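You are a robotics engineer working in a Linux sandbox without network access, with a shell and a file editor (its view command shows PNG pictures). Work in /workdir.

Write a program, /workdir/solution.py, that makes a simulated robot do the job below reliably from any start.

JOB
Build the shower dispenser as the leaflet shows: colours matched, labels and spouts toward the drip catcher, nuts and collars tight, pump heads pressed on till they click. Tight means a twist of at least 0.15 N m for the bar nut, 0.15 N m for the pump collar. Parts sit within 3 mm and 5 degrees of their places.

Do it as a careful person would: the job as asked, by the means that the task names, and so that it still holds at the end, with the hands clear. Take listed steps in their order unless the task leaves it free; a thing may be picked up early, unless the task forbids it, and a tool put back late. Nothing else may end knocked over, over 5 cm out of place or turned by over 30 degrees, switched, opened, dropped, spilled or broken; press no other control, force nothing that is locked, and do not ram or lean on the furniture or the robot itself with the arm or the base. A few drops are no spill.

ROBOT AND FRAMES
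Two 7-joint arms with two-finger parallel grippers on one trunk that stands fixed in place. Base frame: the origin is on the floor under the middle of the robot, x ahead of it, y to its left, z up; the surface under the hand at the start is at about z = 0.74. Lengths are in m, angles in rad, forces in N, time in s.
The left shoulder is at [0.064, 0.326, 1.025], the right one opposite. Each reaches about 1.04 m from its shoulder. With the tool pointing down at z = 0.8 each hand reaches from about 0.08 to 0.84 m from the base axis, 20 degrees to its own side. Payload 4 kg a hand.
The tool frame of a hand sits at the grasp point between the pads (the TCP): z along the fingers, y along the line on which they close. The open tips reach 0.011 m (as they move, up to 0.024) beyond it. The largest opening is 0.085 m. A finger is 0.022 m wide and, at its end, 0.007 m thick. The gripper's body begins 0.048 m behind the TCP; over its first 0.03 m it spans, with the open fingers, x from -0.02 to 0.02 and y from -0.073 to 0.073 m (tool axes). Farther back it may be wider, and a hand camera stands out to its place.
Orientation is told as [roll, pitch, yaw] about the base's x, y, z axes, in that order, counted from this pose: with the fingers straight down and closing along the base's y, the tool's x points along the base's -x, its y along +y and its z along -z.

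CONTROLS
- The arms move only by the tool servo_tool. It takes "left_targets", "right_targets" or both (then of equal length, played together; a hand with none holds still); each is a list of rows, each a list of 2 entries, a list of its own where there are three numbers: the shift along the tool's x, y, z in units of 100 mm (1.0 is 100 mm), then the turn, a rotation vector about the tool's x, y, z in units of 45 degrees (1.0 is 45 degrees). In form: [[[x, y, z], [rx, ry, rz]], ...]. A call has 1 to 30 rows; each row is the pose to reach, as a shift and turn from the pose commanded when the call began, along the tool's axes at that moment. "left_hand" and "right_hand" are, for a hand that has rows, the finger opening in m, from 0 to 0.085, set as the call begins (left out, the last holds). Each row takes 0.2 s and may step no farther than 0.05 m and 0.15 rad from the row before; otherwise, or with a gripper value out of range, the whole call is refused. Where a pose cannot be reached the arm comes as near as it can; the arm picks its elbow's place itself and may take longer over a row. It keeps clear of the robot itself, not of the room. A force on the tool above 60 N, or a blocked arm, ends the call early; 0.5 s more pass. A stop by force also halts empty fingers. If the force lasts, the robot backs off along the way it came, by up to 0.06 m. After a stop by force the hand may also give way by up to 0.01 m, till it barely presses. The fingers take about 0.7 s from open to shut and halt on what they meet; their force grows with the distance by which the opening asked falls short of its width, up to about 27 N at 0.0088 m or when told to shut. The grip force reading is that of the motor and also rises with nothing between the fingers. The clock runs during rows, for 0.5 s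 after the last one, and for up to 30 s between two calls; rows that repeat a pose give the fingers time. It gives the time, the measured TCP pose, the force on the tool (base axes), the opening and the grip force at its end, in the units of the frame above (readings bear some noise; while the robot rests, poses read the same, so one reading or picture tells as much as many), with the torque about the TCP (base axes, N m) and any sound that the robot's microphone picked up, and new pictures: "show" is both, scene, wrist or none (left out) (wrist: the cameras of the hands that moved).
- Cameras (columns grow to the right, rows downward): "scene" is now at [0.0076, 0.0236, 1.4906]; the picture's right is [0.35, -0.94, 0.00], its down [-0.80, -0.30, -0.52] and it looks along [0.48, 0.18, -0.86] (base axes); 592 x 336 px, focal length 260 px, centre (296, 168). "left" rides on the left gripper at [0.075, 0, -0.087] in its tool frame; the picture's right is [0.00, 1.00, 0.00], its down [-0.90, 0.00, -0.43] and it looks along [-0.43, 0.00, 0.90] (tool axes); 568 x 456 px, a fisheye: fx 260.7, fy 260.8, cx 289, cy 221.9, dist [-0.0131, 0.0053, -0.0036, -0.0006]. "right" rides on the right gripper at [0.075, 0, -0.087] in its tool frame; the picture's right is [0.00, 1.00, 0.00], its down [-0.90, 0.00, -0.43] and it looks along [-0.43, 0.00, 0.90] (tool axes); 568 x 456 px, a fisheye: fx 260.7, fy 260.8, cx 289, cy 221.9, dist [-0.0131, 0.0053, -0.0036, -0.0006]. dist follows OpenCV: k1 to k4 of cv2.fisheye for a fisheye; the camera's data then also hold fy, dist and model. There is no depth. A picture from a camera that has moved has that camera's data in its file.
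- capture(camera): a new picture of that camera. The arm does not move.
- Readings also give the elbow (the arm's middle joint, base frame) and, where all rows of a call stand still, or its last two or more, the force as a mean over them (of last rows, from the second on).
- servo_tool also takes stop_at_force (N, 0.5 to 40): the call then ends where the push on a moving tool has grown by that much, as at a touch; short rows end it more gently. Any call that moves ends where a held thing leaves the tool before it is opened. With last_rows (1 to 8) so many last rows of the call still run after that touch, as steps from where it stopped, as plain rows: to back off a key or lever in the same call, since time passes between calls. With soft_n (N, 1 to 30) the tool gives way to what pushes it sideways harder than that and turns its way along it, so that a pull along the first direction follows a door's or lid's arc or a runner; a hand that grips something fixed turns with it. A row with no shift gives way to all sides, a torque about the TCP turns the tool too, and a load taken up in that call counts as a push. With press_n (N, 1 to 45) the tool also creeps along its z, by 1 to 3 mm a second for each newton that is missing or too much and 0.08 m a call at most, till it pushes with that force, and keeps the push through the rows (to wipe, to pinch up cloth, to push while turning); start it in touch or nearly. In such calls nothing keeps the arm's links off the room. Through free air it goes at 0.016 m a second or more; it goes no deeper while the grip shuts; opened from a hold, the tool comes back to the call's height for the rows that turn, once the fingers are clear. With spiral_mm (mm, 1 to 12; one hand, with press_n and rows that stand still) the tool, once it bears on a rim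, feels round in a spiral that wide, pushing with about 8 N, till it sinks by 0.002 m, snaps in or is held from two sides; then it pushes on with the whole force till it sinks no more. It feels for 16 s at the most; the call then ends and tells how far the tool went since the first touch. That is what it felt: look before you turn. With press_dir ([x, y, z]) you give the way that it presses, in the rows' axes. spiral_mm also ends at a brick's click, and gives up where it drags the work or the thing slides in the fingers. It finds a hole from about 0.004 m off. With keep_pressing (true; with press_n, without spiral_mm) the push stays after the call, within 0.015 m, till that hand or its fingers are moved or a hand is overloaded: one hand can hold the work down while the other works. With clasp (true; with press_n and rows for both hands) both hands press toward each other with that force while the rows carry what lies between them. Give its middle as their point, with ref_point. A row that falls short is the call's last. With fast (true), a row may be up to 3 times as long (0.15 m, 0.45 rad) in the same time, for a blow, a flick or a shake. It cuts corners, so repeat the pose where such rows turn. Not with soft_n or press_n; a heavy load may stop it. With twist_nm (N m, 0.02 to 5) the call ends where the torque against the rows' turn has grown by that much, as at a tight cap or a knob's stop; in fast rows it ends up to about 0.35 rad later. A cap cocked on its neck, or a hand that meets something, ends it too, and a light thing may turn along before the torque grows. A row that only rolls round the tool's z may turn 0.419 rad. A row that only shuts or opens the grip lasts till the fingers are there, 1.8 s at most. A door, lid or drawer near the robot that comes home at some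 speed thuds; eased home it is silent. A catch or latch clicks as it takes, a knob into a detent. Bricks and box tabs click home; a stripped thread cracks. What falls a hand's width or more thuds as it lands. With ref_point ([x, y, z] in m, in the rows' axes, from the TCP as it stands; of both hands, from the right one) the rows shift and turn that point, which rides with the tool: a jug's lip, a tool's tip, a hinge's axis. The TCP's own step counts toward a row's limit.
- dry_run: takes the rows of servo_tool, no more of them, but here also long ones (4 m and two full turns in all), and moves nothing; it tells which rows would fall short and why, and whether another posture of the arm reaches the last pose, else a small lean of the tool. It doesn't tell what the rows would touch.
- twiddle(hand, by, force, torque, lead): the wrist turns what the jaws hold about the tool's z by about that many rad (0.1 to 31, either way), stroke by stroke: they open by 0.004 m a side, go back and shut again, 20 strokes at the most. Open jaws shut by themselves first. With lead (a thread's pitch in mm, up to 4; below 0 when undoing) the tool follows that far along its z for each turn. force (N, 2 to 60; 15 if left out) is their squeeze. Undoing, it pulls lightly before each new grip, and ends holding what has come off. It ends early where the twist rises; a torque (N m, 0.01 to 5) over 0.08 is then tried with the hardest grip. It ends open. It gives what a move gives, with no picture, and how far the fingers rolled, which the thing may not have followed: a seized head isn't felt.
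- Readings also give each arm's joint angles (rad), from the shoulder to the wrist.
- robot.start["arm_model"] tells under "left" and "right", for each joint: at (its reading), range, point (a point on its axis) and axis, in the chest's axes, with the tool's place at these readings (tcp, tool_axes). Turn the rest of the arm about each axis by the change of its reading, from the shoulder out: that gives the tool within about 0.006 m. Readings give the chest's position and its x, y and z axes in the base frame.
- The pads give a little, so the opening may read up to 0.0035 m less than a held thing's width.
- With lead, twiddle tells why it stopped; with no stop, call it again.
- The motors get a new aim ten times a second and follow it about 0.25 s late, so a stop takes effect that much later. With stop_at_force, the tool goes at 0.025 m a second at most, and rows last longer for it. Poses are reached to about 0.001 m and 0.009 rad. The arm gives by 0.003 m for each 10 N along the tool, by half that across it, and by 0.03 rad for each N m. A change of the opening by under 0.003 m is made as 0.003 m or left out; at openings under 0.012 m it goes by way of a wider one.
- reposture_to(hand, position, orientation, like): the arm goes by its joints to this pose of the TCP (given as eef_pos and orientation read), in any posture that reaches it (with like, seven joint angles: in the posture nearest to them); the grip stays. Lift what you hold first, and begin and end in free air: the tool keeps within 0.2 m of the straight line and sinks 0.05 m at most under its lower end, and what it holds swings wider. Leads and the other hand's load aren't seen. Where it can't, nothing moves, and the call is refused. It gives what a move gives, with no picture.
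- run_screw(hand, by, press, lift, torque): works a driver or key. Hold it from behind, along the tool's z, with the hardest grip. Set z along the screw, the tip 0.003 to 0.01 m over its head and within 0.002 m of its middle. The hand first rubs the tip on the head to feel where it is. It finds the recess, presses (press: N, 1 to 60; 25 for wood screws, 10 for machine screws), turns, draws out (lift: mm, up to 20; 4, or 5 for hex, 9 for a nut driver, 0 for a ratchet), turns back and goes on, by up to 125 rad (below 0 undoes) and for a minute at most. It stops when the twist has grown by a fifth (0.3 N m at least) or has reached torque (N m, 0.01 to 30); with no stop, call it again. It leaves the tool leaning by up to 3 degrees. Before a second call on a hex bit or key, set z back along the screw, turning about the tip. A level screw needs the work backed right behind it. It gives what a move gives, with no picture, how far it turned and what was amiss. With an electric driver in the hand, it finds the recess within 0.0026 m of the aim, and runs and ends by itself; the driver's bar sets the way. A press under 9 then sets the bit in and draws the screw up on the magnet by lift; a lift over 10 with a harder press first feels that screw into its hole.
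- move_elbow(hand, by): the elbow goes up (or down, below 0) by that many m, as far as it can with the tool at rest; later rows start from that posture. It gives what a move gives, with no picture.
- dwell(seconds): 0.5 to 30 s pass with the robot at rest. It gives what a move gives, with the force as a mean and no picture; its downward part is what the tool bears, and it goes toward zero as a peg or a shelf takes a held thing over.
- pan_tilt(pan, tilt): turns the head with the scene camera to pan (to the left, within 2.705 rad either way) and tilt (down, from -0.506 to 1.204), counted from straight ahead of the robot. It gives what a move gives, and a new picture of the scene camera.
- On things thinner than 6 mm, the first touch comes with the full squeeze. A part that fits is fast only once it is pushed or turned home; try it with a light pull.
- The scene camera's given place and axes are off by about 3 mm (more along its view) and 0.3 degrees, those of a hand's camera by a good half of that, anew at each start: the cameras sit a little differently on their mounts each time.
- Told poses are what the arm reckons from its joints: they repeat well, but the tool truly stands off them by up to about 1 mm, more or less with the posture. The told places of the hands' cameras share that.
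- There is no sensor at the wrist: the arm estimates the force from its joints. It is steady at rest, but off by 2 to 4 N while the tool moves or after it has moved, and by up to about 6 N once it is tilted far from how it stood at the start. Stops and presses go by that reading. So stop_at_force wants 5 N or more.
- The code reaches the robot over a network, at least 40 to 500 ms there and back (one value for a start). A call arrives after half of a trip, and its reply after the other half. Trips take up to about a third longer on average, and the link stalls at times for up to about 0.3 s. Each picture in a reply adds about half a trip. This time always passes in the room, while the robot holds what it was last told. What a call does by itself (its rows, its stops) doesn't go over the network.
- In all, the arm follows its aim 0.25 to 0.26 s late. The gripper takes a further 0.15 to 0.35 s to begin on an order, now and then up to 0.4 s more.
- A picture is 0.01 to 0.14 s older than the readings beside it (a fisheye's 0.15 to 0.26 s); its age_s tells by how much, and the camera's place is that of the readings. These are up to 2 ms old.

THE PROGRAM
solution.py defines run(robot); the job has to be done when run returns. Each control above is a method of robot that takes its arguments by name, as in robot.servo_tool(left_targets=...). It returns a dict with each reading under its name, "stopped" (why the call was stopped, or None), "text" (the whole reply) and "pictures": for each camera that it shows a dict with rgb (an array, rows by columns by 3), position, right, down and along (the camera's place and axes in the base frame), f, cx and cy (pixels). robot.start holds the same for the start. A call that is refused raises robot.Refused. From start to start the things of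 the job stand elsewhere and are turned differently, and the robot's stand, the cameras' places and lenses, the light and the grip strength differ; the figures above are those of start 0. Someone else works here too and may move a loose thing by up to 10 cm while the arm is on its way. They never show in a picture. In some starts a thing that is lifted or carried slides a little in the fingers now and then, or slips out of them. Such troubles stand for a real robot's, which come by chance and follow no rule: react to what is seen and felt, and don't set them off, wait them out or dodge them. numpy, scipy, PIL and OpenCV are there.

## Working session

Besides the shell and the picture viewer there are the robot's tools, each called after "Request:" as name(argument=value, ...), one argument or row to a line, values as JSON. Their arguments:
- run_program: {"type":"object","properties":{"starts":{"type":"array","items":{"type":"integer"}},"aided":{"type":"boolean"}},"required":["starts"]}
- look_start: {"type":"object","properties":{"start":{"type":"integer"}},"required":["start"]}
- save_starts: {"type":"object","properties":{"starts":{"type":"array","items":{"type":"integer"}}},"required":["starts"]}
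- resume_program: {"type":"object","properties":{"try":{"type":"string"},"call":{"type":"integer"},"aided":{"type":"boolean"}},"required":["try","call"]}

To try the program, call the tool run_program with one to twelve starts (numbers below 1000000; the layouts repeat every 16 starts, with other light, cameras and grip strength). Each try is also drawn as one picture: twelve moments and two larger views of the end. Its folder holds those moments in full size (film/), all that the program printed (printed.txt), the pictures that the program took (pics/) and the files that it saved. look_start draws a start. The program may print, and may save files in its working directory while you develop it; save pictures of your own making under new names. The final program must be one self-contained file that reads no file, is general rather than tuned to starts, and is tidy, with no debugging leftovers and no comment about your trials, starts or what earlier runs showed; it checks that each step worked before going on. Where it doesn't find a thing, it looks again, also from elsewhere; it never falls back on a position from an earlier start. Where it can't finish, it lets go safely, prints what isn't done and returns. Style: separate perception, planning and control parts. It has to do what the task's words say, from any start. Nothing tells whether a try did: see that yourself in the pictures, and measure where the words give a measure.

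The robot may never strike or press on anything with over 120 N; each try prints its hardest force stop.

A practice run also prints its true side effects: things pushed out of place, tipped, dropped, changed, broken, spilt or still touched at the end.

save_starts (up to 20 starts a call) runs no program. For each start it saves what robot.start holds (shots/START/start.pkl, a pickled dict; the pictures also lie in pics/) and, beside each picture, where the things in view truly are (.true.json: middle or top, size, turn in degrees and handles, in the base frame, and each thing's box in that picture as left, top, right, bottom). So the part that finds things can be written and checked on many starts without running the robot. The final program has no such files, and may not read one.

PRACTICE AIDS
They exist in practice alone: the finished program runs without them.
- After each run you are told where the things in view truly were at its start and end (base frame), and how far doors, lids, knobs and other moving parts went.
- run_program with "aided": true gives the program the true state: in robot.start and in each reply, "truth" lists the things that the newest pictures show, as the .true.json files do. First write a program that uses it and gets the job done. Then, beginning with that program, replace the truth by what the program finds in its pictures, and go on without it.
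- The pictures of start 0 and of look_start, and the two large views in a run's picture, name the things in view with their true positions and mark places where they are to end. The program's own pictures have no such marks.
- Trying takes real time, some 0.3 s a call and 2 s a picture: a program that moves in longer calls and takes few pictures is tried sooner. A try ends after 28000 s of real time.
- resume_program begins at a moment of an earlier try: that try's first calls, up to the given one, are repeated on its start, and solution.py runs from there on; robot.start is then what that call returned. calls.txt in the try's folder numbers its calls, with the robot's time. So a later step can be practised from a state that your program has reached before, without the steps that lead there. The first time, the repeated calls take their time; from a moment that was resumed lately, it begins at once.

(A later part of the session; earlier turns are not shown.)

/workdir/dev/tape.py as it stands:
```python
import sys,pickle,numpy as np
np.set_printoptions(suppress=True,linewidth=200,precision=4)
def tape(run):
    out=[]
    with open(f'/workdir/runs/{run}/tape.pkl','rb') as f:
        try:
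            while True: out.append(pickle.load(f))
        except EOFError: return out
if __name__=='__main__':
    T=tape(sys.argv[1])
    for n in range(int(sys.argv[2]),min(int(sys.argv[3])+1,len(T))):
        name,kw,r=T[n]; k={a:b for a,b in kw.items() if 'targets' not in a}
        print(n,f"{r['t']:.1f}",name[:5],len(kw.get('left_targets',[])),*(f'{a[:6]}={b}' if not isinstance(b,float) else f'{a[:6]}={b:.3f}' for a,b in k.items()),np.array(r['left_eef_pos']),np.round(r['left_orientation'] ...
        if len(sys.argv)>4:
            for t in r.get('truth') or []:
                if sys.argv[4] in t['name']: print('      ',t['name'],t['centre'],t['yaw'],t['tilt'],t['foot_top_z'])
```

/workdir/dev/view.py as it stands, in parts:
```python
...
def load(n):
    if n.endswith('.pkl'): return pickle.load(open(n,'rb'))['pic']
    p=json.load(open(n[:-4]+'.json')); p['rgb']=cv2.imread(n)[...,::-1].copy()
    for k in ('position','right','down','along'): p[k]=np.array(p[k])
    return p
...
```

Request:
run_program(
  starts=[189,190,191,192,193,194,195,196,197,198,199,200],
)

```text
start 189: the program ran to its end; ended at 1722 s after 431 calls; force stops 0; side effects: none; picture: runs/039_start189/film.png
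truly, at the start (base frame, m): dispenser stand middle [0.453, 0.206, 0.804], turned 87.0 degrees; drip catcher middle [0.415, 0.52, 0.753], turned -90.0 degrees; locking bar middle [0.34, 0.52, 0.76], turned -90.0 degrees; shampoo flask middle [0.505, 0.435, 0.808], turned -90.0 degrees; marker ring middle [0.327, -0.07, 0.748], turned -90.0 degrees; pump core middle [0.545, -0.03, 0.812], turned -90.0 degrees; conditioner flask middle [0.505, 0.605, 0.808], turned -90.0 degrees; marker ring middle [0.327, -0.135, 0.748], turned -90.0 degrees; pump core middle [0.545, -0.1, 0.812], turned -90.0 degrees; shower gel flask middle [0.505, 0.52, 0.808], turned -90.0 degrees; marker ring middle [0.327, -0.005, 0.748], turned -90.0 degrees; pump core middle [0.545, -0.17, 0.812], turned -90.0 degrees; bar nut middle [0.327, -0.198, 0.75], turned -90.0 degrees; bar nut middle [0.392, -0.198, 0.75], turned -90.0 degrees; pump collar middle [0.392, -0.005, 0.753], turned -90.0 degrees; pump head middle [0.46, -0.038, 0.755], turned -90.0 degrees
truly, at the end (base frame, m): dispenser stand middle [0.453, 0.206, 0.804], turned 87.0 degrees; drip catcher middle [0.488, 0.205, 0.761], turned 88.0 degrees; locking bar middle [0.425, 0.207, 0.853], turned 87.0 degrees; shampoo flask middle [0.423, 0.135, 0.816], turned 88.0 degrees; marker ring middle [0.423, 0.135, 0.861], turned -113.0 degrees; pump core middle [0.423, 0.135, 0.844], turned -92.0 degrees; conditioner flask middle [0.426, 0.207, 0.816], turned 88.0 degrees; marker ring middle [0.425, 0.206, 0.861], turned -62.0 degrees; pump core middle [0.426, 0.207, 0.844], turned -61.0 degrees; shower gel flask middle [0.429, 0.279, 0.816], turned 89.0 degrees; marker ring middle [0.429, 0.279, 0.861], turned -109.0 degrees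; pump core middle [0.43, 0.279, 0.844], turned -46.0 degrees; bar nut middle [0.42, 0.085, 0.863], turned -94.0 degrees; bar nut middle [0.431, 0.329, 0.863], turned 19.0 degrees; pump collar middle [0.423, 0.135, 0.876], turned -69.0 degrees; pump head middle [0.449, 0.278, 0.91], turned 88.0 degrees

start 190: the program ran to its end; ended at 1707 s after 436 calls; force stops 0; side effects: none; picture: runs/039_start190/film.png
truly, at the start (base frame, m): dispenser stand middle [0.349, 0.26, 0.804], turned -47.0 degrees; drip catcher middle [0.372, 0.569, 0.753], turned -87.0 degrees; locking bar middle [0.297, 0.566, 0.76], turned -87.0 degrees; shampoo flask middle [0.466, 0.488, 0.808], turned -87.0 degrees; marker ring middle [0.282, -0.013, 0.748], turned -92.0 degrees; pump core middle [0.502, 0.02, 0.812], turned -92.0 degrees; conditioner flask middle [0.458, 0.658, 0.808], turned -87.0 degrees; marker ring middle [0.28, -0.078, 0.748], turned -92.0 degrees; pump core middle [0.499, -0.05, 0.812], turned -92.0 degrees; shower gel flask middle [0.462, 0.573, 0.808], turned -87.0 degrees; marker ring middle [0.285, 0.052, 0.748], turned -92.0 degrees; pump core middle [0.497, -0.12, 0.812], turned -92.0 degrees; bar nut middle [0.278, -0.14, 0.75], turned -92.0 degrees; bar nut middle [0.343, -0.143, 0.75], turned -92.0 degrees; pump collar middle [0.35, 0.05, 0.753], turned -92.0 degrees; pump head middle [0.416, 0.015, 0.755], turned -92.0 degrees
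truly, at the end (base frame, m): dispenser stand middle [0.349, 0.259, 0.804], turned -48.0 degrees; drip catcher middle [0.322, 0.236, 0.761], turned 132.0 degrees; locking bar middle [0.369, 0.277, 0.853], turned 132.0 degrees; shampoo flask middle [0.32, 0.33, 0.816], turned -47.0 degrees; marker ring middle [0.32, 0.331, 0.861], turned -79.0 degrees; pump core middle [0.32, 0.33, 0.844], turned -62.0 degrees; conditioner flask middle [0.369, 0.277, 0.816], turned -48.0 degrees; marker ring middle [0.368, 0.277, 0.861], turned -78.0 degrees; pump core middle [0.417, 0.223, 0.844], turned -64.0 degrees; shower gel flask middle [0.417, 0.223, 0.816], turned -48.0 degrees; marker ring middle [0.417, 0.223, 0.861], turned -97.0 degrees; pump core middle [0.369, 0.277, 0.844], turned -48.0 degrees; bar nut middle [0.286, 0.368, 0.863], turned -50.0 degrees; bar nut middle [0.451, 0.187, 0.863], turned -22.0 degrees; pump collar middle [0.32, 0.33, 0.876], turned -72.0 degrees; pump head middle [0.305, 0.317, 0.909], turned -48.0 degrees
Trying again: the nut isn't where it was.

start 191: the program ran to its end; ended at 1674 s after 428 calls; force stops 0; side effects: none; picture: runs/039_start191/film.png
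truly, at the start (base frame, m): dispenser stand middle [0.516, 0.221, 0.804], turned -165.0 degrees; drip catcher middle [0.515, 0.541, 0.753], turned -87.0 degrees; locking bar middle [0.44, 0.537, 0.76], turned -87.0 degrees; shampoo flask middle [0.609, 0.46, 0.808], turned -87.0 degrees; marker ring middle [0.431, -0.058, 0.748], turned -94.0 degrees; pump core middle [0.651, -0.033, 0.812], turned -94.0 degrees; conditioner flask middle [0.601, 0.63, 0.808], turned -87.0 degrees; marker ring middle [0.426, -0.122, 0.748], turned -94.0 degrees; pump core middle [0.646, -0.103, 0.812], turned -94.0 degrees; shower gel flask middle [0.605, 0.545, 0.808], turned -87.0 degrees; marker ring middle [0.436, 0.007, 0.748], turned -94.0 degrees; pump core middle [0.641, -0.173, 0.812], turned -94.0 degrees; bar nut middle [0.422, -0.185, 0.75], turned -94.0 degrees; bar nut middle [0.487, -0.19, 0.75], turned -94.0 degrees; pump collar middle [0.5, 0.003, 0.753], turned -94.0 degrees; pump head middle [0.566, -0.035, 0.755], turned -94.0 degrees
truly, at the end (base frame, m): dispenser stand middle [0.516, 0.221, 0.804], turned -166.0 degrees; drip catcher middle [0.508, 0.256, 0.761], turned -166.0 degrees; locking bar middle [0.524, 0.194, 0.853], turned -166.0 degrees; shampoo flask middle [0.593, 0.212, 0.816], turned -166.0 degrees; marker ring middle [0.593, 0.213, 0.861], turned -47.0 degrees; pump core middle [0.523, 0.194, 0.844], turned -75.0 degrees; conditioner flask middle [0.524, 0.194, 0.816], turned -164.0 degrees; marker ring middle [0.523, 0.194, 0.861], turned -47.0 degrees; pump core middle [0.594, 0.212, 0.844], turned -73.0 degrees; shower gel flask middle [0.454, 0.177, 0.816], turned -165.0 degrees; marker ring middle [0.454, 0.177, 0.861], turned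 -3.0 degrees; pump core middle [0.454, 0.176, 0.844], turned -74.0 degrees; bar nut middle [0.641, 0.225, 0.863], turned -41.0 degrees; bar nut middle [0.405, 0.164, 0.863], turned -12.0 degrees; pump collar middle [0.593, 0.212, 0.876], turned -96.0 degrees; pump head middle [0.589, 0.232, 0.909], turned -166.0 degrees

start 192: the program ran to its end; ended at 2041 s after 504 calls; force stops 0; side effects: none; picture: runs/039_start192/film.png
truly, at the start (base frame, m): dispenser stand middle [0.419, 0.262, 0.804], turned 69.0 degrees; drip catcher middle [0.416, 0.569, 0.753], turned -90.0 degrees; locking bar middle [0.341, 0.569, 0.76], turned -90.0 degrees; shampoo flask middle [0.506, 0.484, 0.808], turned -90.0 degrees; marker ring middle [0.327, -0.02, 0.748], turned -90.0 degrees; pump core middle [0.545, 0.02, 0.812], turned -90.0 degrees; conditioner flask middle [0.506, 0.654, 0.808], turned -90.0 degrees; marker ring middle [0.327, -0.085, 0.748], turned -90.0 degrees; pump core middle [0.545, -0.05, 0.812], turned -90.0 degrees; shower gel flask middle [0.506, 0.569, 0.808], turned -90.0 degrees; marker ring middle [0.327, 0.045, 0.748], turned -90.0 degrees; pump core middle [0.545, -0.12, 0.812], turned -90.0 degrees; bar nut middle [0.327, -0.148, 0.75], turned -90.0 degrees; bar nut middle [0.392, -0.148, 0.75], turned -90.0 degrees; pump collar middle [0.392, 0.045, 0.753], turned -90.0 degrees; pump head middle [0.46, 0.012, 0.755], turned -90.0 degrees
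truly, at the end (base frame, m): dispenser stand middle [0.419, 0.262, 0.804], turned 69.0 degrees; drip catcher middle [0.453, 0.25, 0.761], turned -111.0 degrees; locking bar middle [0.395, 0.272, 0.853], turned -111.0 degrees; shampoo flask middle [0.369, 0.205, 0.816], turned 70.0 degrees; marker ring middle [0.369, 0.205, 0.861], turned -126.0 degrees; pump core middle [0.369, 0.204, 0.844], turned -80.0 degrees; conditioner flask middle [0.395, 0.272, 0.816], turned 69.0 degrees; marker ring middle [0.395, 0.272, 0.861], turned -67.0 degrees; pump core middle [0.395, 0.272, 0.844], turned -49.0 degrees; shower gel flask middle [0.42, 0.339, 0.816], turned 70.0 degrees; marker ring middle [0.419, 0.339, 0.861], turned 42.0 degrees; bar nut middle [0.351, 0.158, 0.863], turned -102.0 degrees; bar nut middle [0.437, 0.386, 0.863], turned 19.0 degrees; pump collar middle [0.369, 0.205, 0.876], turned -107.0 degrees; pump head middle [0.438, 0.332, 0.91], turned 69.0 degrees; pump collar middle [0.395, 0.272, 0.876], turned -87.0 degrees
Trying again: the flask slipped out of the fingers.
Trying again: the flask was set down for a better grip.
Trying again: the ring isn't where it was.

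start 193: the program ran to its end; ended at 1611 s after 420 calls; force stops 0; side effects: none; picture: runs/039_start193/film.png
truly, at the start (base frame, m): dispenser stand middle [0.45, 0.269, 0.804], turned -23.0 degrees; drip catcher middle [0.419, 0.622, 0.753], turned -88.0 degrees; locking bar middle [0.344, 0.619, 0.76], turned -88.0 degrees; shampoo flask middle [0.512, 0.54, 0.808], turned -88.0 degrees; marker ring middle [0.327, 0.03, 0.748], turned -90.0 degrees; pump core middle [0.545, 0.07, 0.812], turned -90.0 degrees; conditioner flask middle [0.506, 0.71, 0.808], turned -88.0 degrees; marker ring middle [0.327, -0.035, 0.748], turned -90.0 degrees; pump core middle [0.545, 0.0, 0.812], turned -90.0 degrees; shower gel flask middle [0.509, 0.625, 0.808], turned -88.0 degrees; marker ring middle [0.327, 0.095, 0.748], turned -90.0 degrees; pump core middle [0.545, -0.07, 0.812], turned -90.0 degrees; bar nut middle [0.327, -0.098, 0.75], turned -90.0 degrees; bar nut middle [0.392, -0.098, 0.75], turned -90.0 degrees; pump collar middle [0.392, 0.095, 0.753], turned -90.0 degrees; pump head middle [0.46, 0.062, 0.755], turned -90.0 degrees
truly, at the end (base frame, m): dispenser stand middle [0.45, 0.269, 0.804], turned -23.0 degrees; drip catcher middle [0.436, 0.235, 0.761], turned 157.0 degrees; locking bar middle [0.461, 0.294, 0.853], turned 157.0 degrees; shampoo flask middle [0.395, 0.322, 0.816], turned -22.0 degrees; marker ring middle [0.394, 0.323, 0.861], turned -84.0 degrees; pump core middle [0.395, 0.322, 0.844], turned -67.0 degrees; conditioner flask middle [0.46, 0.294, 0.816], turned -22.0 degrees; marker ring middle [0.461, 0.294, 0.861], turned -68.0 degrees; pump core middle [0.461, 0.294, 0.844], turned -67.0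 degrees; shower gel flask middle [0.526, 0.266, 0.816], turned -23.0 degrees; marker ring middle [0.527, 0.266, 0.861], turned -38.0 degrees; pump core middle [0.526, 0.266, 0.844], turned -54.0 degrees; bar nut middle [0.348, 0.342, 0.863], turned -42.0 degrees; bar nut middle [0.573, 0.246, 0.863], turned -42.0 degrees; pump collar middle [0.526, 0.266, 0.876], turned -65.0 degrees; pump head middle [0.387, 0.304, 0.909], turned -22.0 degrees

start 194: the program ran to its end; ended at 1690 s after 433 calls; force stops 0; side effects: none; picture: runs/039_start194/film.png
truly, at the start (base frame, m): dispenser stand middle [0.507, 0.106, 0.804], turned -101.0 degrees; drip catcher middle [0.465, 0.42, 0.753], turned -90.0 degrees; locking bar middle [0.39, 0.42, 0.76], turned -90.0 degrees; shampoo flask middle [0.555, 0.335, 0.808], turned -90.0 degrees; marker ring middle [0.377, -0.17, 0.748], turned -90.0 degrees; pump core middle [0.595, -0.13, 0.812], turned -90.0 degrees; conditioner flask middle [0.555, 0.505, 0.808], turned -90.0 degrees; marker ring middle [0.377, -0.235, 0.748], turned -90.0 degrees; pump core middle [0.595, -0.2, 0.812], turned -90.0 degrees; shower gel flask middle [0.555, 0.42, 0.808], turned -90.0 degrees; marker ring middle [0.377, -0.105, 0.748], turned -90.0 degrees; pump core middle [0.595, -0.27, 0.812], turned -90.0 degrees; bar nut middle [0.377, -0.298, 0.75], turned -90.0 degrees; bar nut middle [0.442, -0.298, 0.75], turned -90.0 degrees; pump collar middle [0.442, -0.105, 0.753], turned -90.0 degrees; pump head middle [0.51, -0.138, 0.755], turned -90.0 degrees
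truly, at the end (base frame, m): dispenser stand middle [0.507, 0.106, 0.804], turned -101.0 degrees; drip catcher middle [0.471, 0.112, 0.761], turned 79.0 degrees; locking bar middle [0.533, 0.101, 0.853], turned 80.0 degrees; shampoo flask middle [0.547, 0.171, 0.816], turned -100.0 degrees; marker ring middle [0.546, 0.17, 0.861], turned -100.0 degrees; conditioner flask middle [0.533, 0.1, 0.816], turned -100.0 degrees; marker ring middle [0.533, 0.1, 0.861], turned -72.0 degrees; pump core middle [0.533, 0.1, 0.844], turned -64.0 degrees; shower gel flask middle [0.52, 0.03, 0.816], turned -99.0 degrees; marker ring middle [0.519, 0.03, 0.861], turned -131.0 degrees; pump core middle [0.521, 0.029, 0.844], turned -84.0 degrees; bar nut middle [0.556, 0.22, 0.863], turned -121.0 degrees; bar nut middle [0.51, -0.019, 0.863], turned -180.0 degrees; pump collar middle [0.547, 0.171, 0.876], turned -58.0 degrees; pump head middle [0.528, 0.175, 0.91], turned -100.0 degrees; pump collar middle [0.52, 0.03, 0.876], turned -16.0 degrees
Trying again: the nut isn't where it was.

start 195: the program ran to its end; ended at 1783 s after 478 calls; force stops 0; side effects: none; picture: runs/039_start195/film.png
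truly, at the start (base frame, m): dispenser stand middle [0.449, 0.211, 0.804], turned 44.0 degrees; drip catcher middle [0.407, 0.554, 0.753], turned 92.0 degrees; locking bar middle [0.34, 0.52, 0.76], turned -90.0 degrees; shampoo flask middle [0.505, 0.435, 0.808], turned -90.0 degrees; marker ring middle [0.336, -0.056, 0.748], turned -90.0 degrees; pump core middle [0.554, -0.015, 0.812], turned -90.0 degrees; conditioner flask middle [0.505, 0.605, 0.808], turned -90.0 degrees; marker ring middle [0.336, -0.121, 0.748], turned -90.0 degrees; pump core middle [0.554, -0.085, 0.812], turned -90.0 degrees; shower gel flask middle [0.505, 0.52, 0.808], turned -90.0 degrees; marker ring middle [0.336, 0.009, 0.748], turned -90.0 degrees; pump core middle [0.554, -0.155, 0.812], turned -90.0 degrees; bar nut middle [0.336, -0.184, 0.75], turned -90.0 degrees; bar nut middle [0.401, -0.184, 0.75], turned -90.0 degrees; pump collar middle [0.401, 0.009, 0.753], turned -90.0 degrees; pump head middle [0.469, -0.024, 0.755], turned -90.0 degrees
truly, at the end (base frame, m): dispenser stand middle [0.449, 0.211, 0.804], turned 44.0 degrees; drip catcher middle [0.474, 0.185, 0.761], turned 44.0 degrees; locking bar middle [0.431, 0.23, 0.853], turned -136.0 degrees; shampoo flask middle [0.379, 0.18, 0.816], turned 45.0 degrees; marker ring middle [0.379, 0.18, 0.861], turned -30.0 degrees; pump core middle [0.38, 0.18, 0.844], turned -89.0 degrees; conditioner flask middle [0.43, 0.23, 0.816], turned 45.0 degrees; marker ring middle [0.43, 0.23, 0.861], turned -41.0 degrees; pump core middle [0.482, 0.28, 0.844], turned -45.0 degrees; shower gel flask middle [0.482, 0.281, 0.816], turned 44.0 degrees; marker ring middle [0.482, 0.281, 0.861], turned -30.0 degrees;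 pump core middle [0.43, 0.229, 0.844], turned -60.0 degrees; bar nut middle [0.343, 0.145, 0.863], turned -23.0 degrees; bar nut middle [0.518, 0.315, 0.863], turned -4.0 degrees; pump collar middle [0.379, 0.18, 0.876], turned -66.0 degrees; pump head middle [0.393, 0.166, 0.91], turned 44.0 degrees
Trying again: the drip catcher isn't where it was.
Trying again: the drip catcher was set down for a better grip.

start 196: the program ran to its end; ended at 1676 s after 440 calls; force stops 0; side effects: none; picture: runs/039_start196/film.png
truly, at the start (base frame, m): dispenser stand middle [0.461, 0.214, 0.804], turned -91.0 degrees; drip catcher middle [0.415, 0.52, 0.753], turned -90.0 degrees; locking bar middle [0.34, 0.52, 0.76], turned -90.0 degrees; shampoo flask middle [0.505, 0.435, 0.808], turned -90.0 degrees; marker ring middle [0.328, -0.062, 0.748], turned -87.0 degrees; pump core middle [0.544, -0.011, 0.812], turned -87.0 degrees; conditioner flask middle [0.505, 0.605, 0.808], turned -90.0 degrees; marker ring middle [0.331, -0.127, 0.748], turned -87.0 degrees; pump core middle [0.548, -0.081, 0.812], turned -87.0 degrees; shower gel flask middle [0.505, 0.52, 0.808], turned -90.0 degrees; marker ring middle [0.325, 0.003, 0.748], turned -87.0 degrees; pump core middle [0.551, -0.151, 0.812], turned -87.0 degrees; bar nut middle [0.335, -0.19, 0.75], turned -87.0 degrees; bar nut middle [0.4, -0.187, 0.75], turned -87.0 degrees; pump collar middle [0.39, 0.006, 0.753], turned -87.0 degrees; pump head middle [0.459, -0.024, 0.755], turned -87.0 degrees
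truly, at the end (base frame, m): dispenser stand middle [0.461, 0.214, 0.804], turned -91.0 degrees; drip catcher middle [0.425, 0.214, 0.761], turned 89.0 degrees; locking bar middle [0.488, 0.215, 0.853], turned -91.0 degrees; shampoo flask middle [0.489, 0.286, 0.816], turned -90.0 degrees; marker ring middle [0.489, 0.286, 0.861], turned -92.0 degrees; pump core middle [0.489, 0.214, 0.844], turned -60.0 degrees; conditioner flask middle [0.489, 0.214, 0.816], turned -91.0 degrees; marker ring middle [0.489, 0.214, 0.861], turned -45.0 degrees; pump core middle [0.49, 0.286, 0.844], turned -43.0 degrees; shower gel flask middle [0.487, 0.142, 0.816], turned -89.0 degrees; marker ring middle [0.487, 0.142, 0.861], turned -101.0 degrees; pump core middle [0.488, 0.142, 0.844], turned -74.0 degrees; bar nut middle [0.487, 0.092, 0.863], turned -94.0 degrees; bar nut middle [0.49, 0.336, 0.863], turned 12.0 degrees; pump collar middle [0.489, 0.286, 0.876], turned -60.0 degrees; pump head middle [0.47, 0.286, 0.91], turned -90.0 degrees
Trying again: the bar slipped out of the fingers.

start 197: the program ran to its end; ended at 1634 s after 431 calls; force stops 0; side effects: none; picture: runs/039_start197/film.png
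truly, at the start (base frame, m): dispenser stand middle [0.463, 0.141, 0.804], turned -153.0 degrees; drip catcher middle [0.468, 0.455, 0.753], turned -90.0 degrees; locking bar middle [0.393, 0.455, 0.76], turned -90.0 degrees; shampoo flask middle [0.559, 0.371, 0.808], turned -90.0 degrees; marker ring middle [0.377, -0.12, 0.748], turned -90.0 degrees; pump core middle [0.595, -0.08, 0.812], turned -90.0 degrees; conditioner flask middle [0.558, 0.541, 0.808], turned -90.0 degrees; marker ring middle [0.377, -0.185, 0.748], turned -90.0 degrees; pump core middle [0.595, -0.15, 0.812], turned -90.0 degrees; shower gel flask middle [0.558, 0.456, 0.808], turned -90.0 degrees; marker ring middle [0.377, -0.055, 0.748], turned -90.0 degrees; pump core middle [0.595, -0.22, 0.812], turned -90.0 degrees; bar nut middle [0.377, -0.248, 0.75], turned -90.0 degrees; bar nut middle [0.442, -0.248, 0.75], turned -90.0 degrees; pump collar middle [0.442, -0.055, 0.753], turned -90.0 degrees; pump head middle [0.51, -0.088, 0.755], turned -90.0 degrees
truly, at the end (base frame, m): dispenser stand middle [0.463, 0.141, 0.804], turned -154.0 degrees; drip catcher middle [0.448, 0.173, 0.761], turned -154.0 degrees; locking bar middle [0.476, 0.117, 0.853], turned -154.0 degrees; shampoo flask middle [0.54, 0.149, 0.816], turned -154.0 degrees; marker ring middle [0.54, 0.149, 0.861], turned -47.0 degrees; pump core middle [0.54, 0.149, 0.844], turned -78.0 degrees; conditioner flask middle [0.475, 0.117, 0.816], turned -152.0 degrees; marker ring middle [0.475, 0.117, 0.861], turned -79.0 degrees; pump core middle [0.476, 0.117, 0.844], turned -78.0 degrees; shower gel flask middle [0.41, 0.085, 0.816], turned -153.0 degrees; marker ring middle [0.411, 0.084, 0.861], turned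 -49.0 degrees; pump core middle [0.41, 0.085, 0.844], turned -78.0 degrees; bar nut middle [0.584, 0.171, 0.863], turned -13.0 degrees; bar nut middle [0.366, 0.062, 0.863], turned -55.0 degrees; pump collar middle [0.54, 0.149, 0.876], turned -97.0 degrees; pump head middle [0.531, 0.167, 0.909], turned -154.0 degrees

start 198: the program ran to its end; ended at 1879 s after 509 calls; force stops 0; side effects: none; picture: runs/039_start198/film.png
truly, at the start (base frame, m): dispenser stand middle [0.484, 0.226, 0.804], turned 11.0 degrees; drip catcher middle [0.468, 0.542, 0.753], turned -86.0 degrees; locking bar middle [0.393, 0.537, 0.76], turned -86.0 degrees; shampoo flask middle [0.563, 0.464, 0.808], turned -86.0 degrees; marker ring middle [0.376, -0.073, 0.748], turned -87.0 degrees; pump core middle [0.591, -0.02, 0.812], turned -87.0 degrees; conditioner flask middle [0.551, 0.633, 0.808], turned -86.0 degrees; marker ring middle [0.38, -0.138, 0.748], turned -87.0 degrees; pump core middle [0.595, -0.09, 0.812], turned -87.0 degrees; shower gel flask middle [0.557, 0.549, 0.808], turned -86.0 degrees; marker ring middle [0.372, -0.008, 0.748], turned -87.0 degrees; pump core middle [0.599, -0.16, 0.812], turned -87.0 degrees; bar nut middle [0.383, -0.2, 0.75], turned -87.0 degrees; bar nut middle [0.448, -0.197, 0.75], turned -87.0 degrees; pump collar middle [0.437, -0.004, 0.753], turned -87.0 degrees; pump head middle [0.506, -0.033, 0.755], turned -87.0 degrees
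truly, at the end (base frame, m): dispenser stand middle [0.485, 0.226, 0.804], turned 10.0 degrees; drip catcher middle [0.491, 0.191, 0.761], turned -170.0 degrees; locking bar middle [0.481, 0.253, 0.853], turned -170.0 degrees; shampoo flask middle [0.409, 0.24, 0.816], turned 11.0 degrees; marker ring middle [0.409, 0.24, 0.861], turned -33.0 degrees; pump core middle [0.41, 0.239, 0.844], turned -79.0 degrees; conditioner flask middle [0.48, 0.252, 0.816], turned 11.0 degrees; marker ring middle [0.48, 0.253, 0.861], turned -49.0 degrees; pump core middle [0.48, 0.252, 0.844], turned -50.0 degrees; shower gel flask middle [0.551, 0.265, 0.816], turned 10.0 degrees; marker ring middle [0.55, 0.266, 0.861], turned -50.0 degrees; pump core middle [0.552, 0.265, 0.844], turned -51.0 degrees; bar nut middle [0.6, 0.274, 0.863], turned -84.0 degrees; bar nut middle [0.36, 0.231, 0.863], turned -67.0 degrees; pump collar middle [0.409, 0.24, 0.876], turned -95.0 degrees; pump head middle [0.484, 0.232, 0.909], turned 10.0 degrees
Trying again: the nut isn't where it was.
Trying again: the pump head isn't where it was.
Trying again: the pump head isn't where it was.
Trying again: the pump head doesn't go onto its seat.
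Trying again: the pump head doesn't go onto its seat.

start 199: the program ran to its end; ended at 961 s after 321 calls; force stops 0; side effects: none; picture: runs/039_start199/film.png
truly, at the start (base frame, m): dispenser stand middle [0.436, 0.308, 0.804], turned -92.0 degrees; drip catcher middle [0.425, 0.651, 0.753], turned -89.0 degrees; locking bar middle [0.35, 0.649, 0.76], turned -89.0 degrees; shampoo flask middle [0.516, 0.568, 0.808], turned -89.0 degrees; marker ring middle [0.327, 0.03, 0.748], turned -90.0 degrees; pump core middle [0.545, 0.07, 0.812], turned -90.0 degrees; conditioner flask middle [0.513, 0.738, 0.808], turned -89.0 degrees; marker ring middle [0.327, -0.035, 0.748], turned -90.0 degrees; pump core middle [0.545, 0.0, 0.812], turned -90.0 degrees; shower gel flask middle [0.515, 0.653, 0.808], turned -89.0 degrees; marker ring middle [0.327, 0.095, 0.748], turned -90.0 degrees; pump core middle [0.545, -0.07, 0.812], turned -90.0 degrees; bar nut middle [0.327, -0.098, 0.75], turned -90.0 degrees; bar nut middle [0.392, -0.098, 0.75], turned -90.0 degrees; pump collar middle [0.392, 0.095, 0.753], turned -90.0 degrees; pump head middle [0.46, 0.062, 0.755], turned -90.0 degrees
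truly, at the end (base frame, m): dispenser stand middle [0.436, 0.308, 0.804], turned -92.0 degrees; drip catcher middle [0.399, 0.309, 0.761], turned 88.0 degrees; locking bar middle [0.35, 0.649, 0.76], turned -89.0 degrees; shampoo flask middle [0.464, 0.361, 0.816], turned -92.0 degrees; marker ring middle [0.327, 0.03, 0.748], turned -90.0 degrees; pump core middle [0.545, 0.07, 0.812], turned -90.0 degrees; conditioner flask middle [0.461, 0.267, 0.793], turned -93.0 degrees; marker ring middle [0.327, -0.035, 0.748], turned -90.0 degrees; pump core middle [0.545, 0.0, 0.812], turned -90.0 degrees; shower gel flask middle [0.515, 0.618, 0.808], turned -149.0 degrees; marker ring middle [0.327, 0.095, 0.748], turned -90.0 degrees; pump core middle [0.545, -0.07, 0.812], turned -90.0 degrees; bar nut middle [0.327, -0.098, 0.75], turned -90.0 degrees; bar nut middle [0.392, -0.098, 0.75], turned -90.0 degrees; pump collar middle [0.392, 0.095, 0.753], turned -90.0 degrees; pump head middle [0.46, 0.062, 0.755], turned -90.0 degrees
Trying again: something is in the hand's way.
Trying again: something is in the hand's way.
Trying again: the flask was set down for a better grip.
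Trying again: something is in the hand's way.
Trying again: something is in the hand's way.
Trying again: something is in the hand's way.
Trying again: something is in the hand's way.
Trying again: something is in the hand's way.
Trying again: something is in the hand's way.
Trying again: something is in the hand's way.
Trying again: something is in the hand's way.
Trying again: something is in the hand's way.
Trying again: something is in the hand's way.
Stopped: something is in the hand's way. Not done: blue flask, bar, nut, nut, orange ring, green ring, blue ring, pump core, pump core, pump core, collar, collar, collar, pump head, pump head, pump head.

start 200: the program ran to its end; ended at 2032 s after 566 calls; force stops 0; side effects: none; picture: runs/039_start200/film.png
truly, at the start (base frame, m): dispenser stand middle [0.394, 0.202, 0.804], turned -169.0 degrees; drip catcher middle [0.367, 0.47, 0.753], turned -89.0 degrees; locking bar middle [0.292, 0.469, 0.76], turned -89.0 degrees; shampoo flask middle [0.459, 0.386, 0.808], turned -89.0 degrees; marker ring middle [0.281, -0.112, 0.748], turned -91.0 degrees; pump core middle [0.5, -0.076, 0.812], turned -91.0 degrees; conditioner flask middle [0.456, 0.556, 0.808], turned -89.0 degrees; marker ring middle [0.28, -0.177, 0.748], turned -91.0 degrees; pump core middle [0.498, -0.146, 0.812], turned -91.0 degrees; shower gel flask middle [0.457, 0.471, 0.808], turned -89.0 degrees; marker ring middle [0.282, -0.047, 0.748], turned -91.0 degrees; pump core middle [0.497, -0.216, 0.812], turned -91.0 degrees; bar nut middle [0.279, -0.24, 0.75], turned -91.0 degrees; bar nut middle [0.344, -0.241, 0.75], turned -91.0 degrees; pump collar middle [0.347, -0.048, 0.753], turned -91.0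 degrees; pump head middle [0.414, -0.082, 0.755], turned -91.0 degrees
truly, at the end (base frame, m): dispenser stand middle [0.393, 0.202, 0.804], turned -169.0 degrees; drip catcher middle [0.386, 0.238, 0.761], turned -169.0 degrees; locking bar middle [0.399, 0.176, 0.853], turned -169.0 degrees; shampoo flask middle [0.469, 0.189, 0.816], turned -168.0 degrees; marker ring middle [0.469, 0.19, 0.861], turned -51.0 degrees; pump core middle [0.47, 0.189, 0.844], turned -62.0 degrees; conditioner flask middle [0.398, 0.176, 0.816], turned -168.0 degrees; marker ring middle [0.398, 0.176, 0.861], turned -50.0 degrees; pump core middle [0.399, 0.175, 0.844], turned -63.0 degrees; shower gel flask middle [0.328, 0.162, 0.816], turned -168.0 degrees; marker ring middle [0.327, 0.163, 0.861], turned -20.0 degrees; pump core middle [0.328, 0.162, 0.844], turned -17.0 degrees; bar nut middle [0.279, 0.153, 0.863], turned -53.0 degrees; bar nut middle [0.518, 0.198, 0.863], turned -40.0 degrees; pump collar middle [0.469, 0.189, 0.876], turned -68.0 degrees; pump head middle [0.466, 0.208, 0.909], turned -169.0 degrees
Trying again: the drip catcher isn't where it was.
Trying again: there was no room to grasp the drip catcher.
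Trying again: the collar slipped out of the fingers.
Trying again: the collar was set down for a better grip.
Trying again: the collar was set down for a better grip.
```

View /workdir/runs/039_start199/film.png

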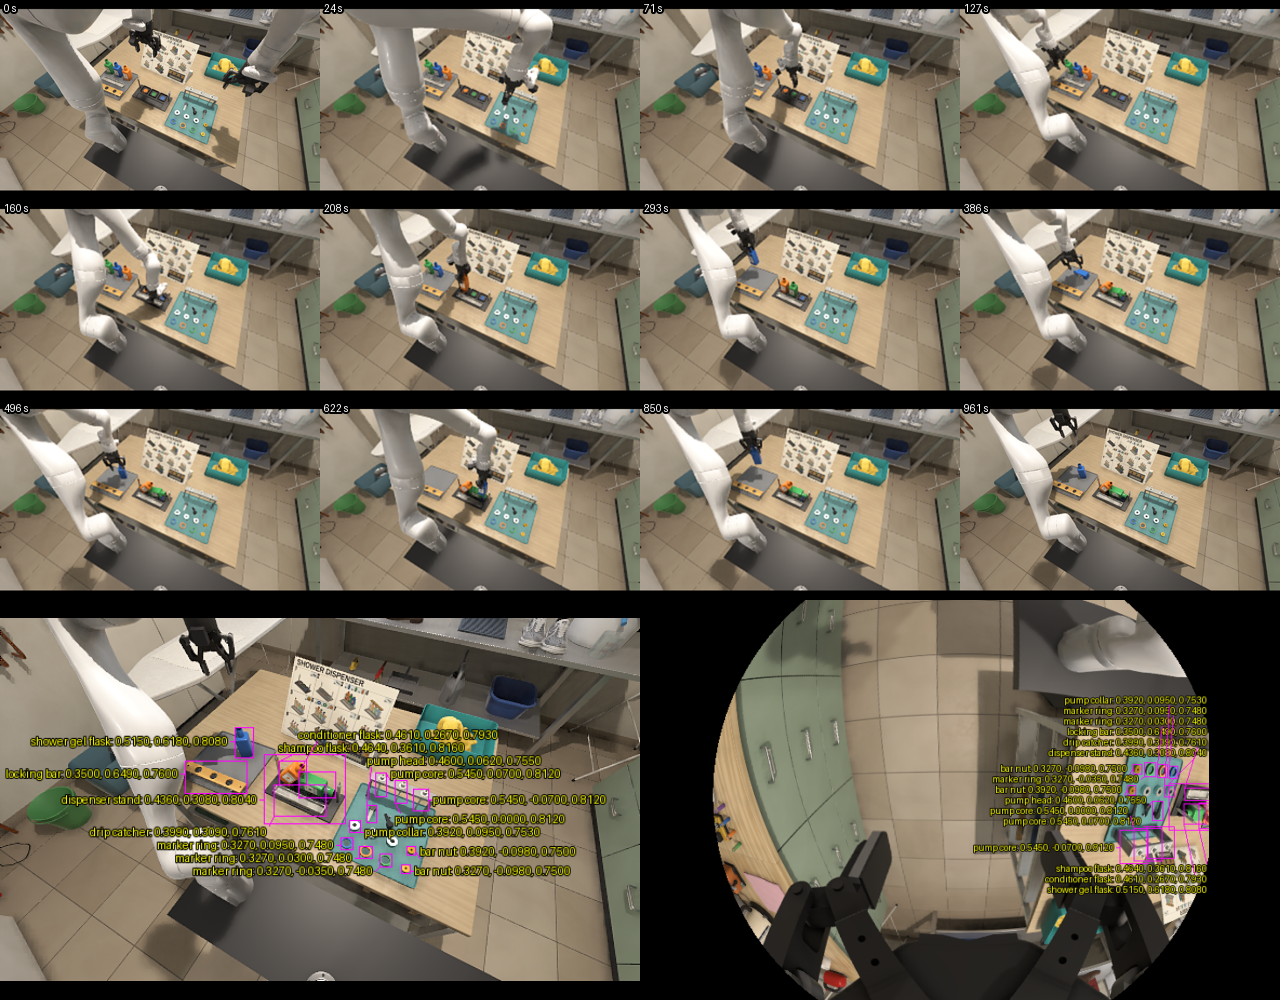

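```bash
cd /workdir; ls runs/039_start199 runs/039_start199/film; ls runs/039_start199/pics | wc -l; sed -n 30,130p runs/039_start199/calls.txt | cut -c1-230
```

```text
runs/039_start199:
calls.txt
film
film.png
pics
printed.txt
solution.py

runs/039_start199/film:
00_0s.png
01_24s.png
02_71s.png
03_127s.png
04_160s.png
05_208s.png
06_293s.png
07_386s.png
08_496s.png
09_622s.png
10_850s.png
11_961s.png
214
30 135.2 s servo_tool
31 136.3 s servo_tool
32 138.2 s servo_tool
33 140.4 s servo_tool
34 143.2 s servo_tool
35 149.3 s servo_tool
36 151.7 s servo_tool
37 157.8 s servo_tool
38 159.0 s servo_tool
39 160.3 s servo_tool
40 162.5 s servo_tool
41 163.8 s servo_tool
42 165.9 s servo_tool
43 167.9 s servo_tool
44 170.1 s servo_tool
45 174.8 s servo_tool
46 175.6 s servo_tool
47 176.9 s servo_tool
48 182.4 s servo_tool
49 186.1 s servo_tool
50 186.9 s servo_tool
51 188.2 s servo_tool
52 189.3 s servo_tool
53 193.6 s servo_tool
54 195.7 s servo_tool
55 197.5 s servo_tool
56 200.0 s servo_tool
57 202.1 s servo_tool
58 208.0 s servo_tool
59 209.3 s servo_tool
60 210.7 s servo_tool
61 213.5 s servo_tool
62 214.3 s servo_tool
63 216.4 s servo_tool
64 218.0 s servo_tool
65 219.9 s servo_tool
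66 223.7 s servo_tool
67 228.8 s servo_tool
68 232.4 s servo_tool
69 233.2 s servo_tool
70 234.5 s servo_tool
71 235.6 s servo_tool
72 239.8 s servo_tool
73 242.1 s servo_tool
74 244.2 s servo_tool
75 248.0 s servo_tool
76 249.5 s servo_tool
77 255.4 s servo_tool
78 256.6 s servo_tool
79 258.2 s servo_tool
80 260.8 s servo_tool
81 261.6 s servo_tool
82 264.1 s servo_tool
83 265.7 s servo_tool
84 267.5 s servo_tool
85 271.2 s servo_tool
86 276.4 s servo_tool
87 280.1 s servo_tool
88 281.0 s servo_tool
89 282.3 s servo_tool
90 283.4 s servo_tool
91 287.8 s servo_tool
92 289.9 s servo_tool
93 292.6 s servo_tool
94 296.3 s servo_tool
95 297.7 s servo_tool
96 301.6 s servo_tool
97 302.8 s servo_tool
98 304.2 s servo_tool
99 305.7 s servo_tool
100 307.0 s servo_tool
101 310.8 s servo_tool
102 312.0 s servo_tool
103 313.3 s servo_tool
104 316.9 s servo_tool
105 322.3 s servo_tool
106 325.2 s servo_tool
107 327.7 s servo_tool
108 330.2 s servo_tool
109 332.5 s servo_tool
110 335.2 s servo_tool
111 337.2 s servo_tool
112 339.2 s servo_tool
113 341.2 s servo_tool
114 344.0 s servo_tool
115 346.1 s servo_tool
116 348.1 s servo_tool
117 350.3 s servo_tool
118 352.3 s servo_tool
119 354.2 s servo_tool
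120 386.4 s servo_tool
121 388.7 s servo_tool
122 390.2 s servo_tool
123 392.0 s servo_tool
124 393.1 s servo_tool
125 396.1 s servo_tool
126 397.4 s servo_tool
127 399.3 s servo_tool
128 401.3 s servo_tool
129 404.3 s servo_tool
130 405.6 s servo_tool
```

```bash
cd /workdir; ls runs/039_start199/pics | sed -n 60,110p | tr '\n' ' '; cat dev/build; cat dev/show.py | head -30
```

```text
066_left.png 067_left.json 067_left.png 071_left.json 071_left.png 077_left.json 077_left.png 081_left.json 081_left.png 086_left.json 086_left.png 087_left.json 087_left.png 089_left.json 089_left.png 090_left.json 090_left.png 094_left.json 094_left.png 099_left.json 099_left.png 103_left.json 103_left.png 109_left.json 109_left.png 110_left.json 110_left.png 111_left.json 111_left.png 112_left.json 112_left.png 116_left.json 116_left.png 122_left.json 122_left.png 127_left.json 127_left.png 140_left.json 140_left.png 141_left.json 141_left.png 142_left.json 142_left.png 143_left.json 143_left.png 144_left.json 144_left.png 145_left.json 145_left.png 147_left.json 147_left.png #!/bin/bash
# dev/build            -> with harness;  dev/build final -> clean;  dev/build RUN CALL -> harness, resuming
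cd /workdir
if [ "$1" = final ]; then cat src/[a-f]_*.py > solution.py; exit; fi
R=None; [ -n "$1" ] && R="('/workdir/runs/$1', $2)"
{ cat src/[a-f]_*.py dev/hooks.py; echo "RESUME = $R"; [ -f dev/extra.py ] && cat dev/extra.py; } > solution.py
python3 -c "import solution" 
# dev/py dev/show.py RUN scale cols [crop x0,y0,x1,y1] calls...
import sys,cv2,numpy as np,mont
from tape import tape
run,s,cols,*rest=sys.argv[1:]; crop=(0,0,568,380)
if ',' in rest[0]: crop=tuple(map(int,rest.pop(0).split(',')))
T=tape(run); ims=[]
for n in rest:
    if ':' in n: run,n=n.split(':'); T=tape(run)
    n=int(n)
    while not T[n][2]['pictures']: n+=1
    im=cv2.imdecode(T[n][2]['pictures']['left']['png'],1)[crop[1]:crop[3],crop[0]:crop[2]]
    im=cv2.resize(((im/255)**.75*255).astype(np.uint8),None,fx=float(s),fy=float(s),interpolation=cv2.INTER_CUBIC); cv2.putText(im,str(n),(3,14),0,0.5,(255,255,0),1); ims.append(im)
mont.mont(ims,int(cols))
```

```bash
cd /workdir; cat > /tmp/pics.py <<'E'
import sys,cv2,json,numpy as np
run=sys.argv[1]; cols=int(sys.argv[2]); ims=[]
for n in sys.argv[3:]:
    f=f'/workdir/runs/{run}/pics/{int(n):03d}_left'
    im=cv2.imread(f+'.png')[:400]; j=json.load(open(f+'.json'))
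    cv2.putText(im,f"{n} {np.round(j['position'],3)}",(3,14),0,0.5,(255,255,0),1); ims.append(im)
while len(ims)%cols: ims.append(ims[0]*0)
cv2.imwrite('/tmp/a.png',np.vstack([np.hstack(ims[k:k+cols]) for k in range(0,len(ims),cols)]))
E
python3 /tmp/pics.py 039_start199 3 86 87 90 94 99 103; cat runs/039_start199/pics/094_left.json | head -c 600
```

```text
{"position": [0.5102, 0.8144, 0.992], "right": [0.9997, 0.0232, 0.0011], "down": [0.0205, -0.9019, 0.4315], "along": [0.011, -0.4313, -0.9021], "f": 260.7, "cx": 289.0, "cy": 221.9, "fy": 260.8, "dist": [-0.0131, 0.0053, -0.0036, -0.0006], "model": "fisheye", "age_s": 0.247}
```

View /tmp/a.png

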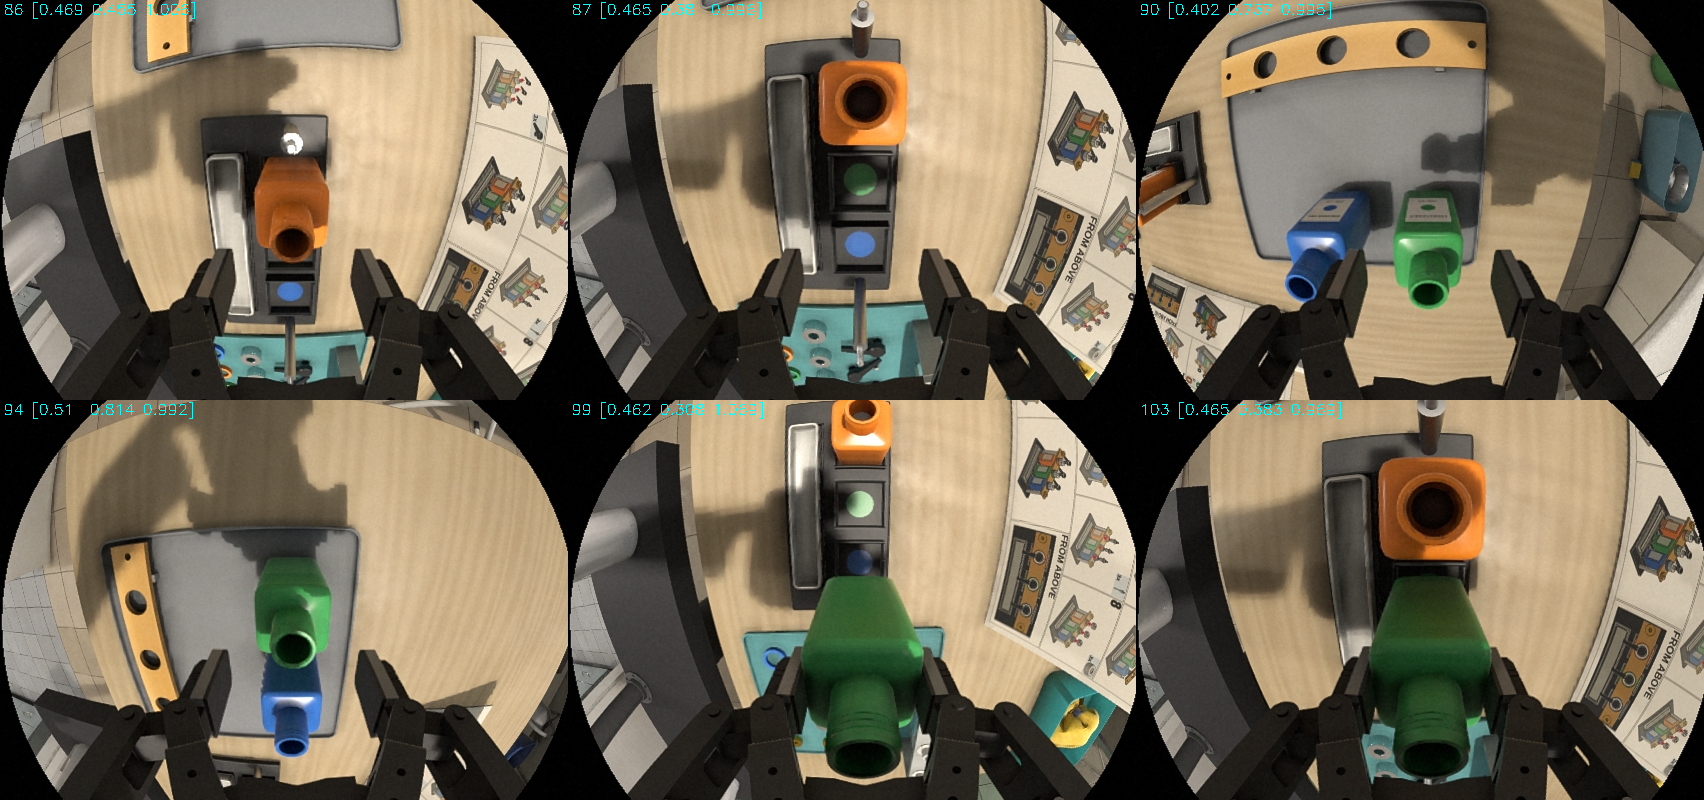

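```bash
cd /workdir; python3 /tmp/pics.py 039_start199 3 109 110 112 116 122 127 140 141 142
```

```text
(no output)
```

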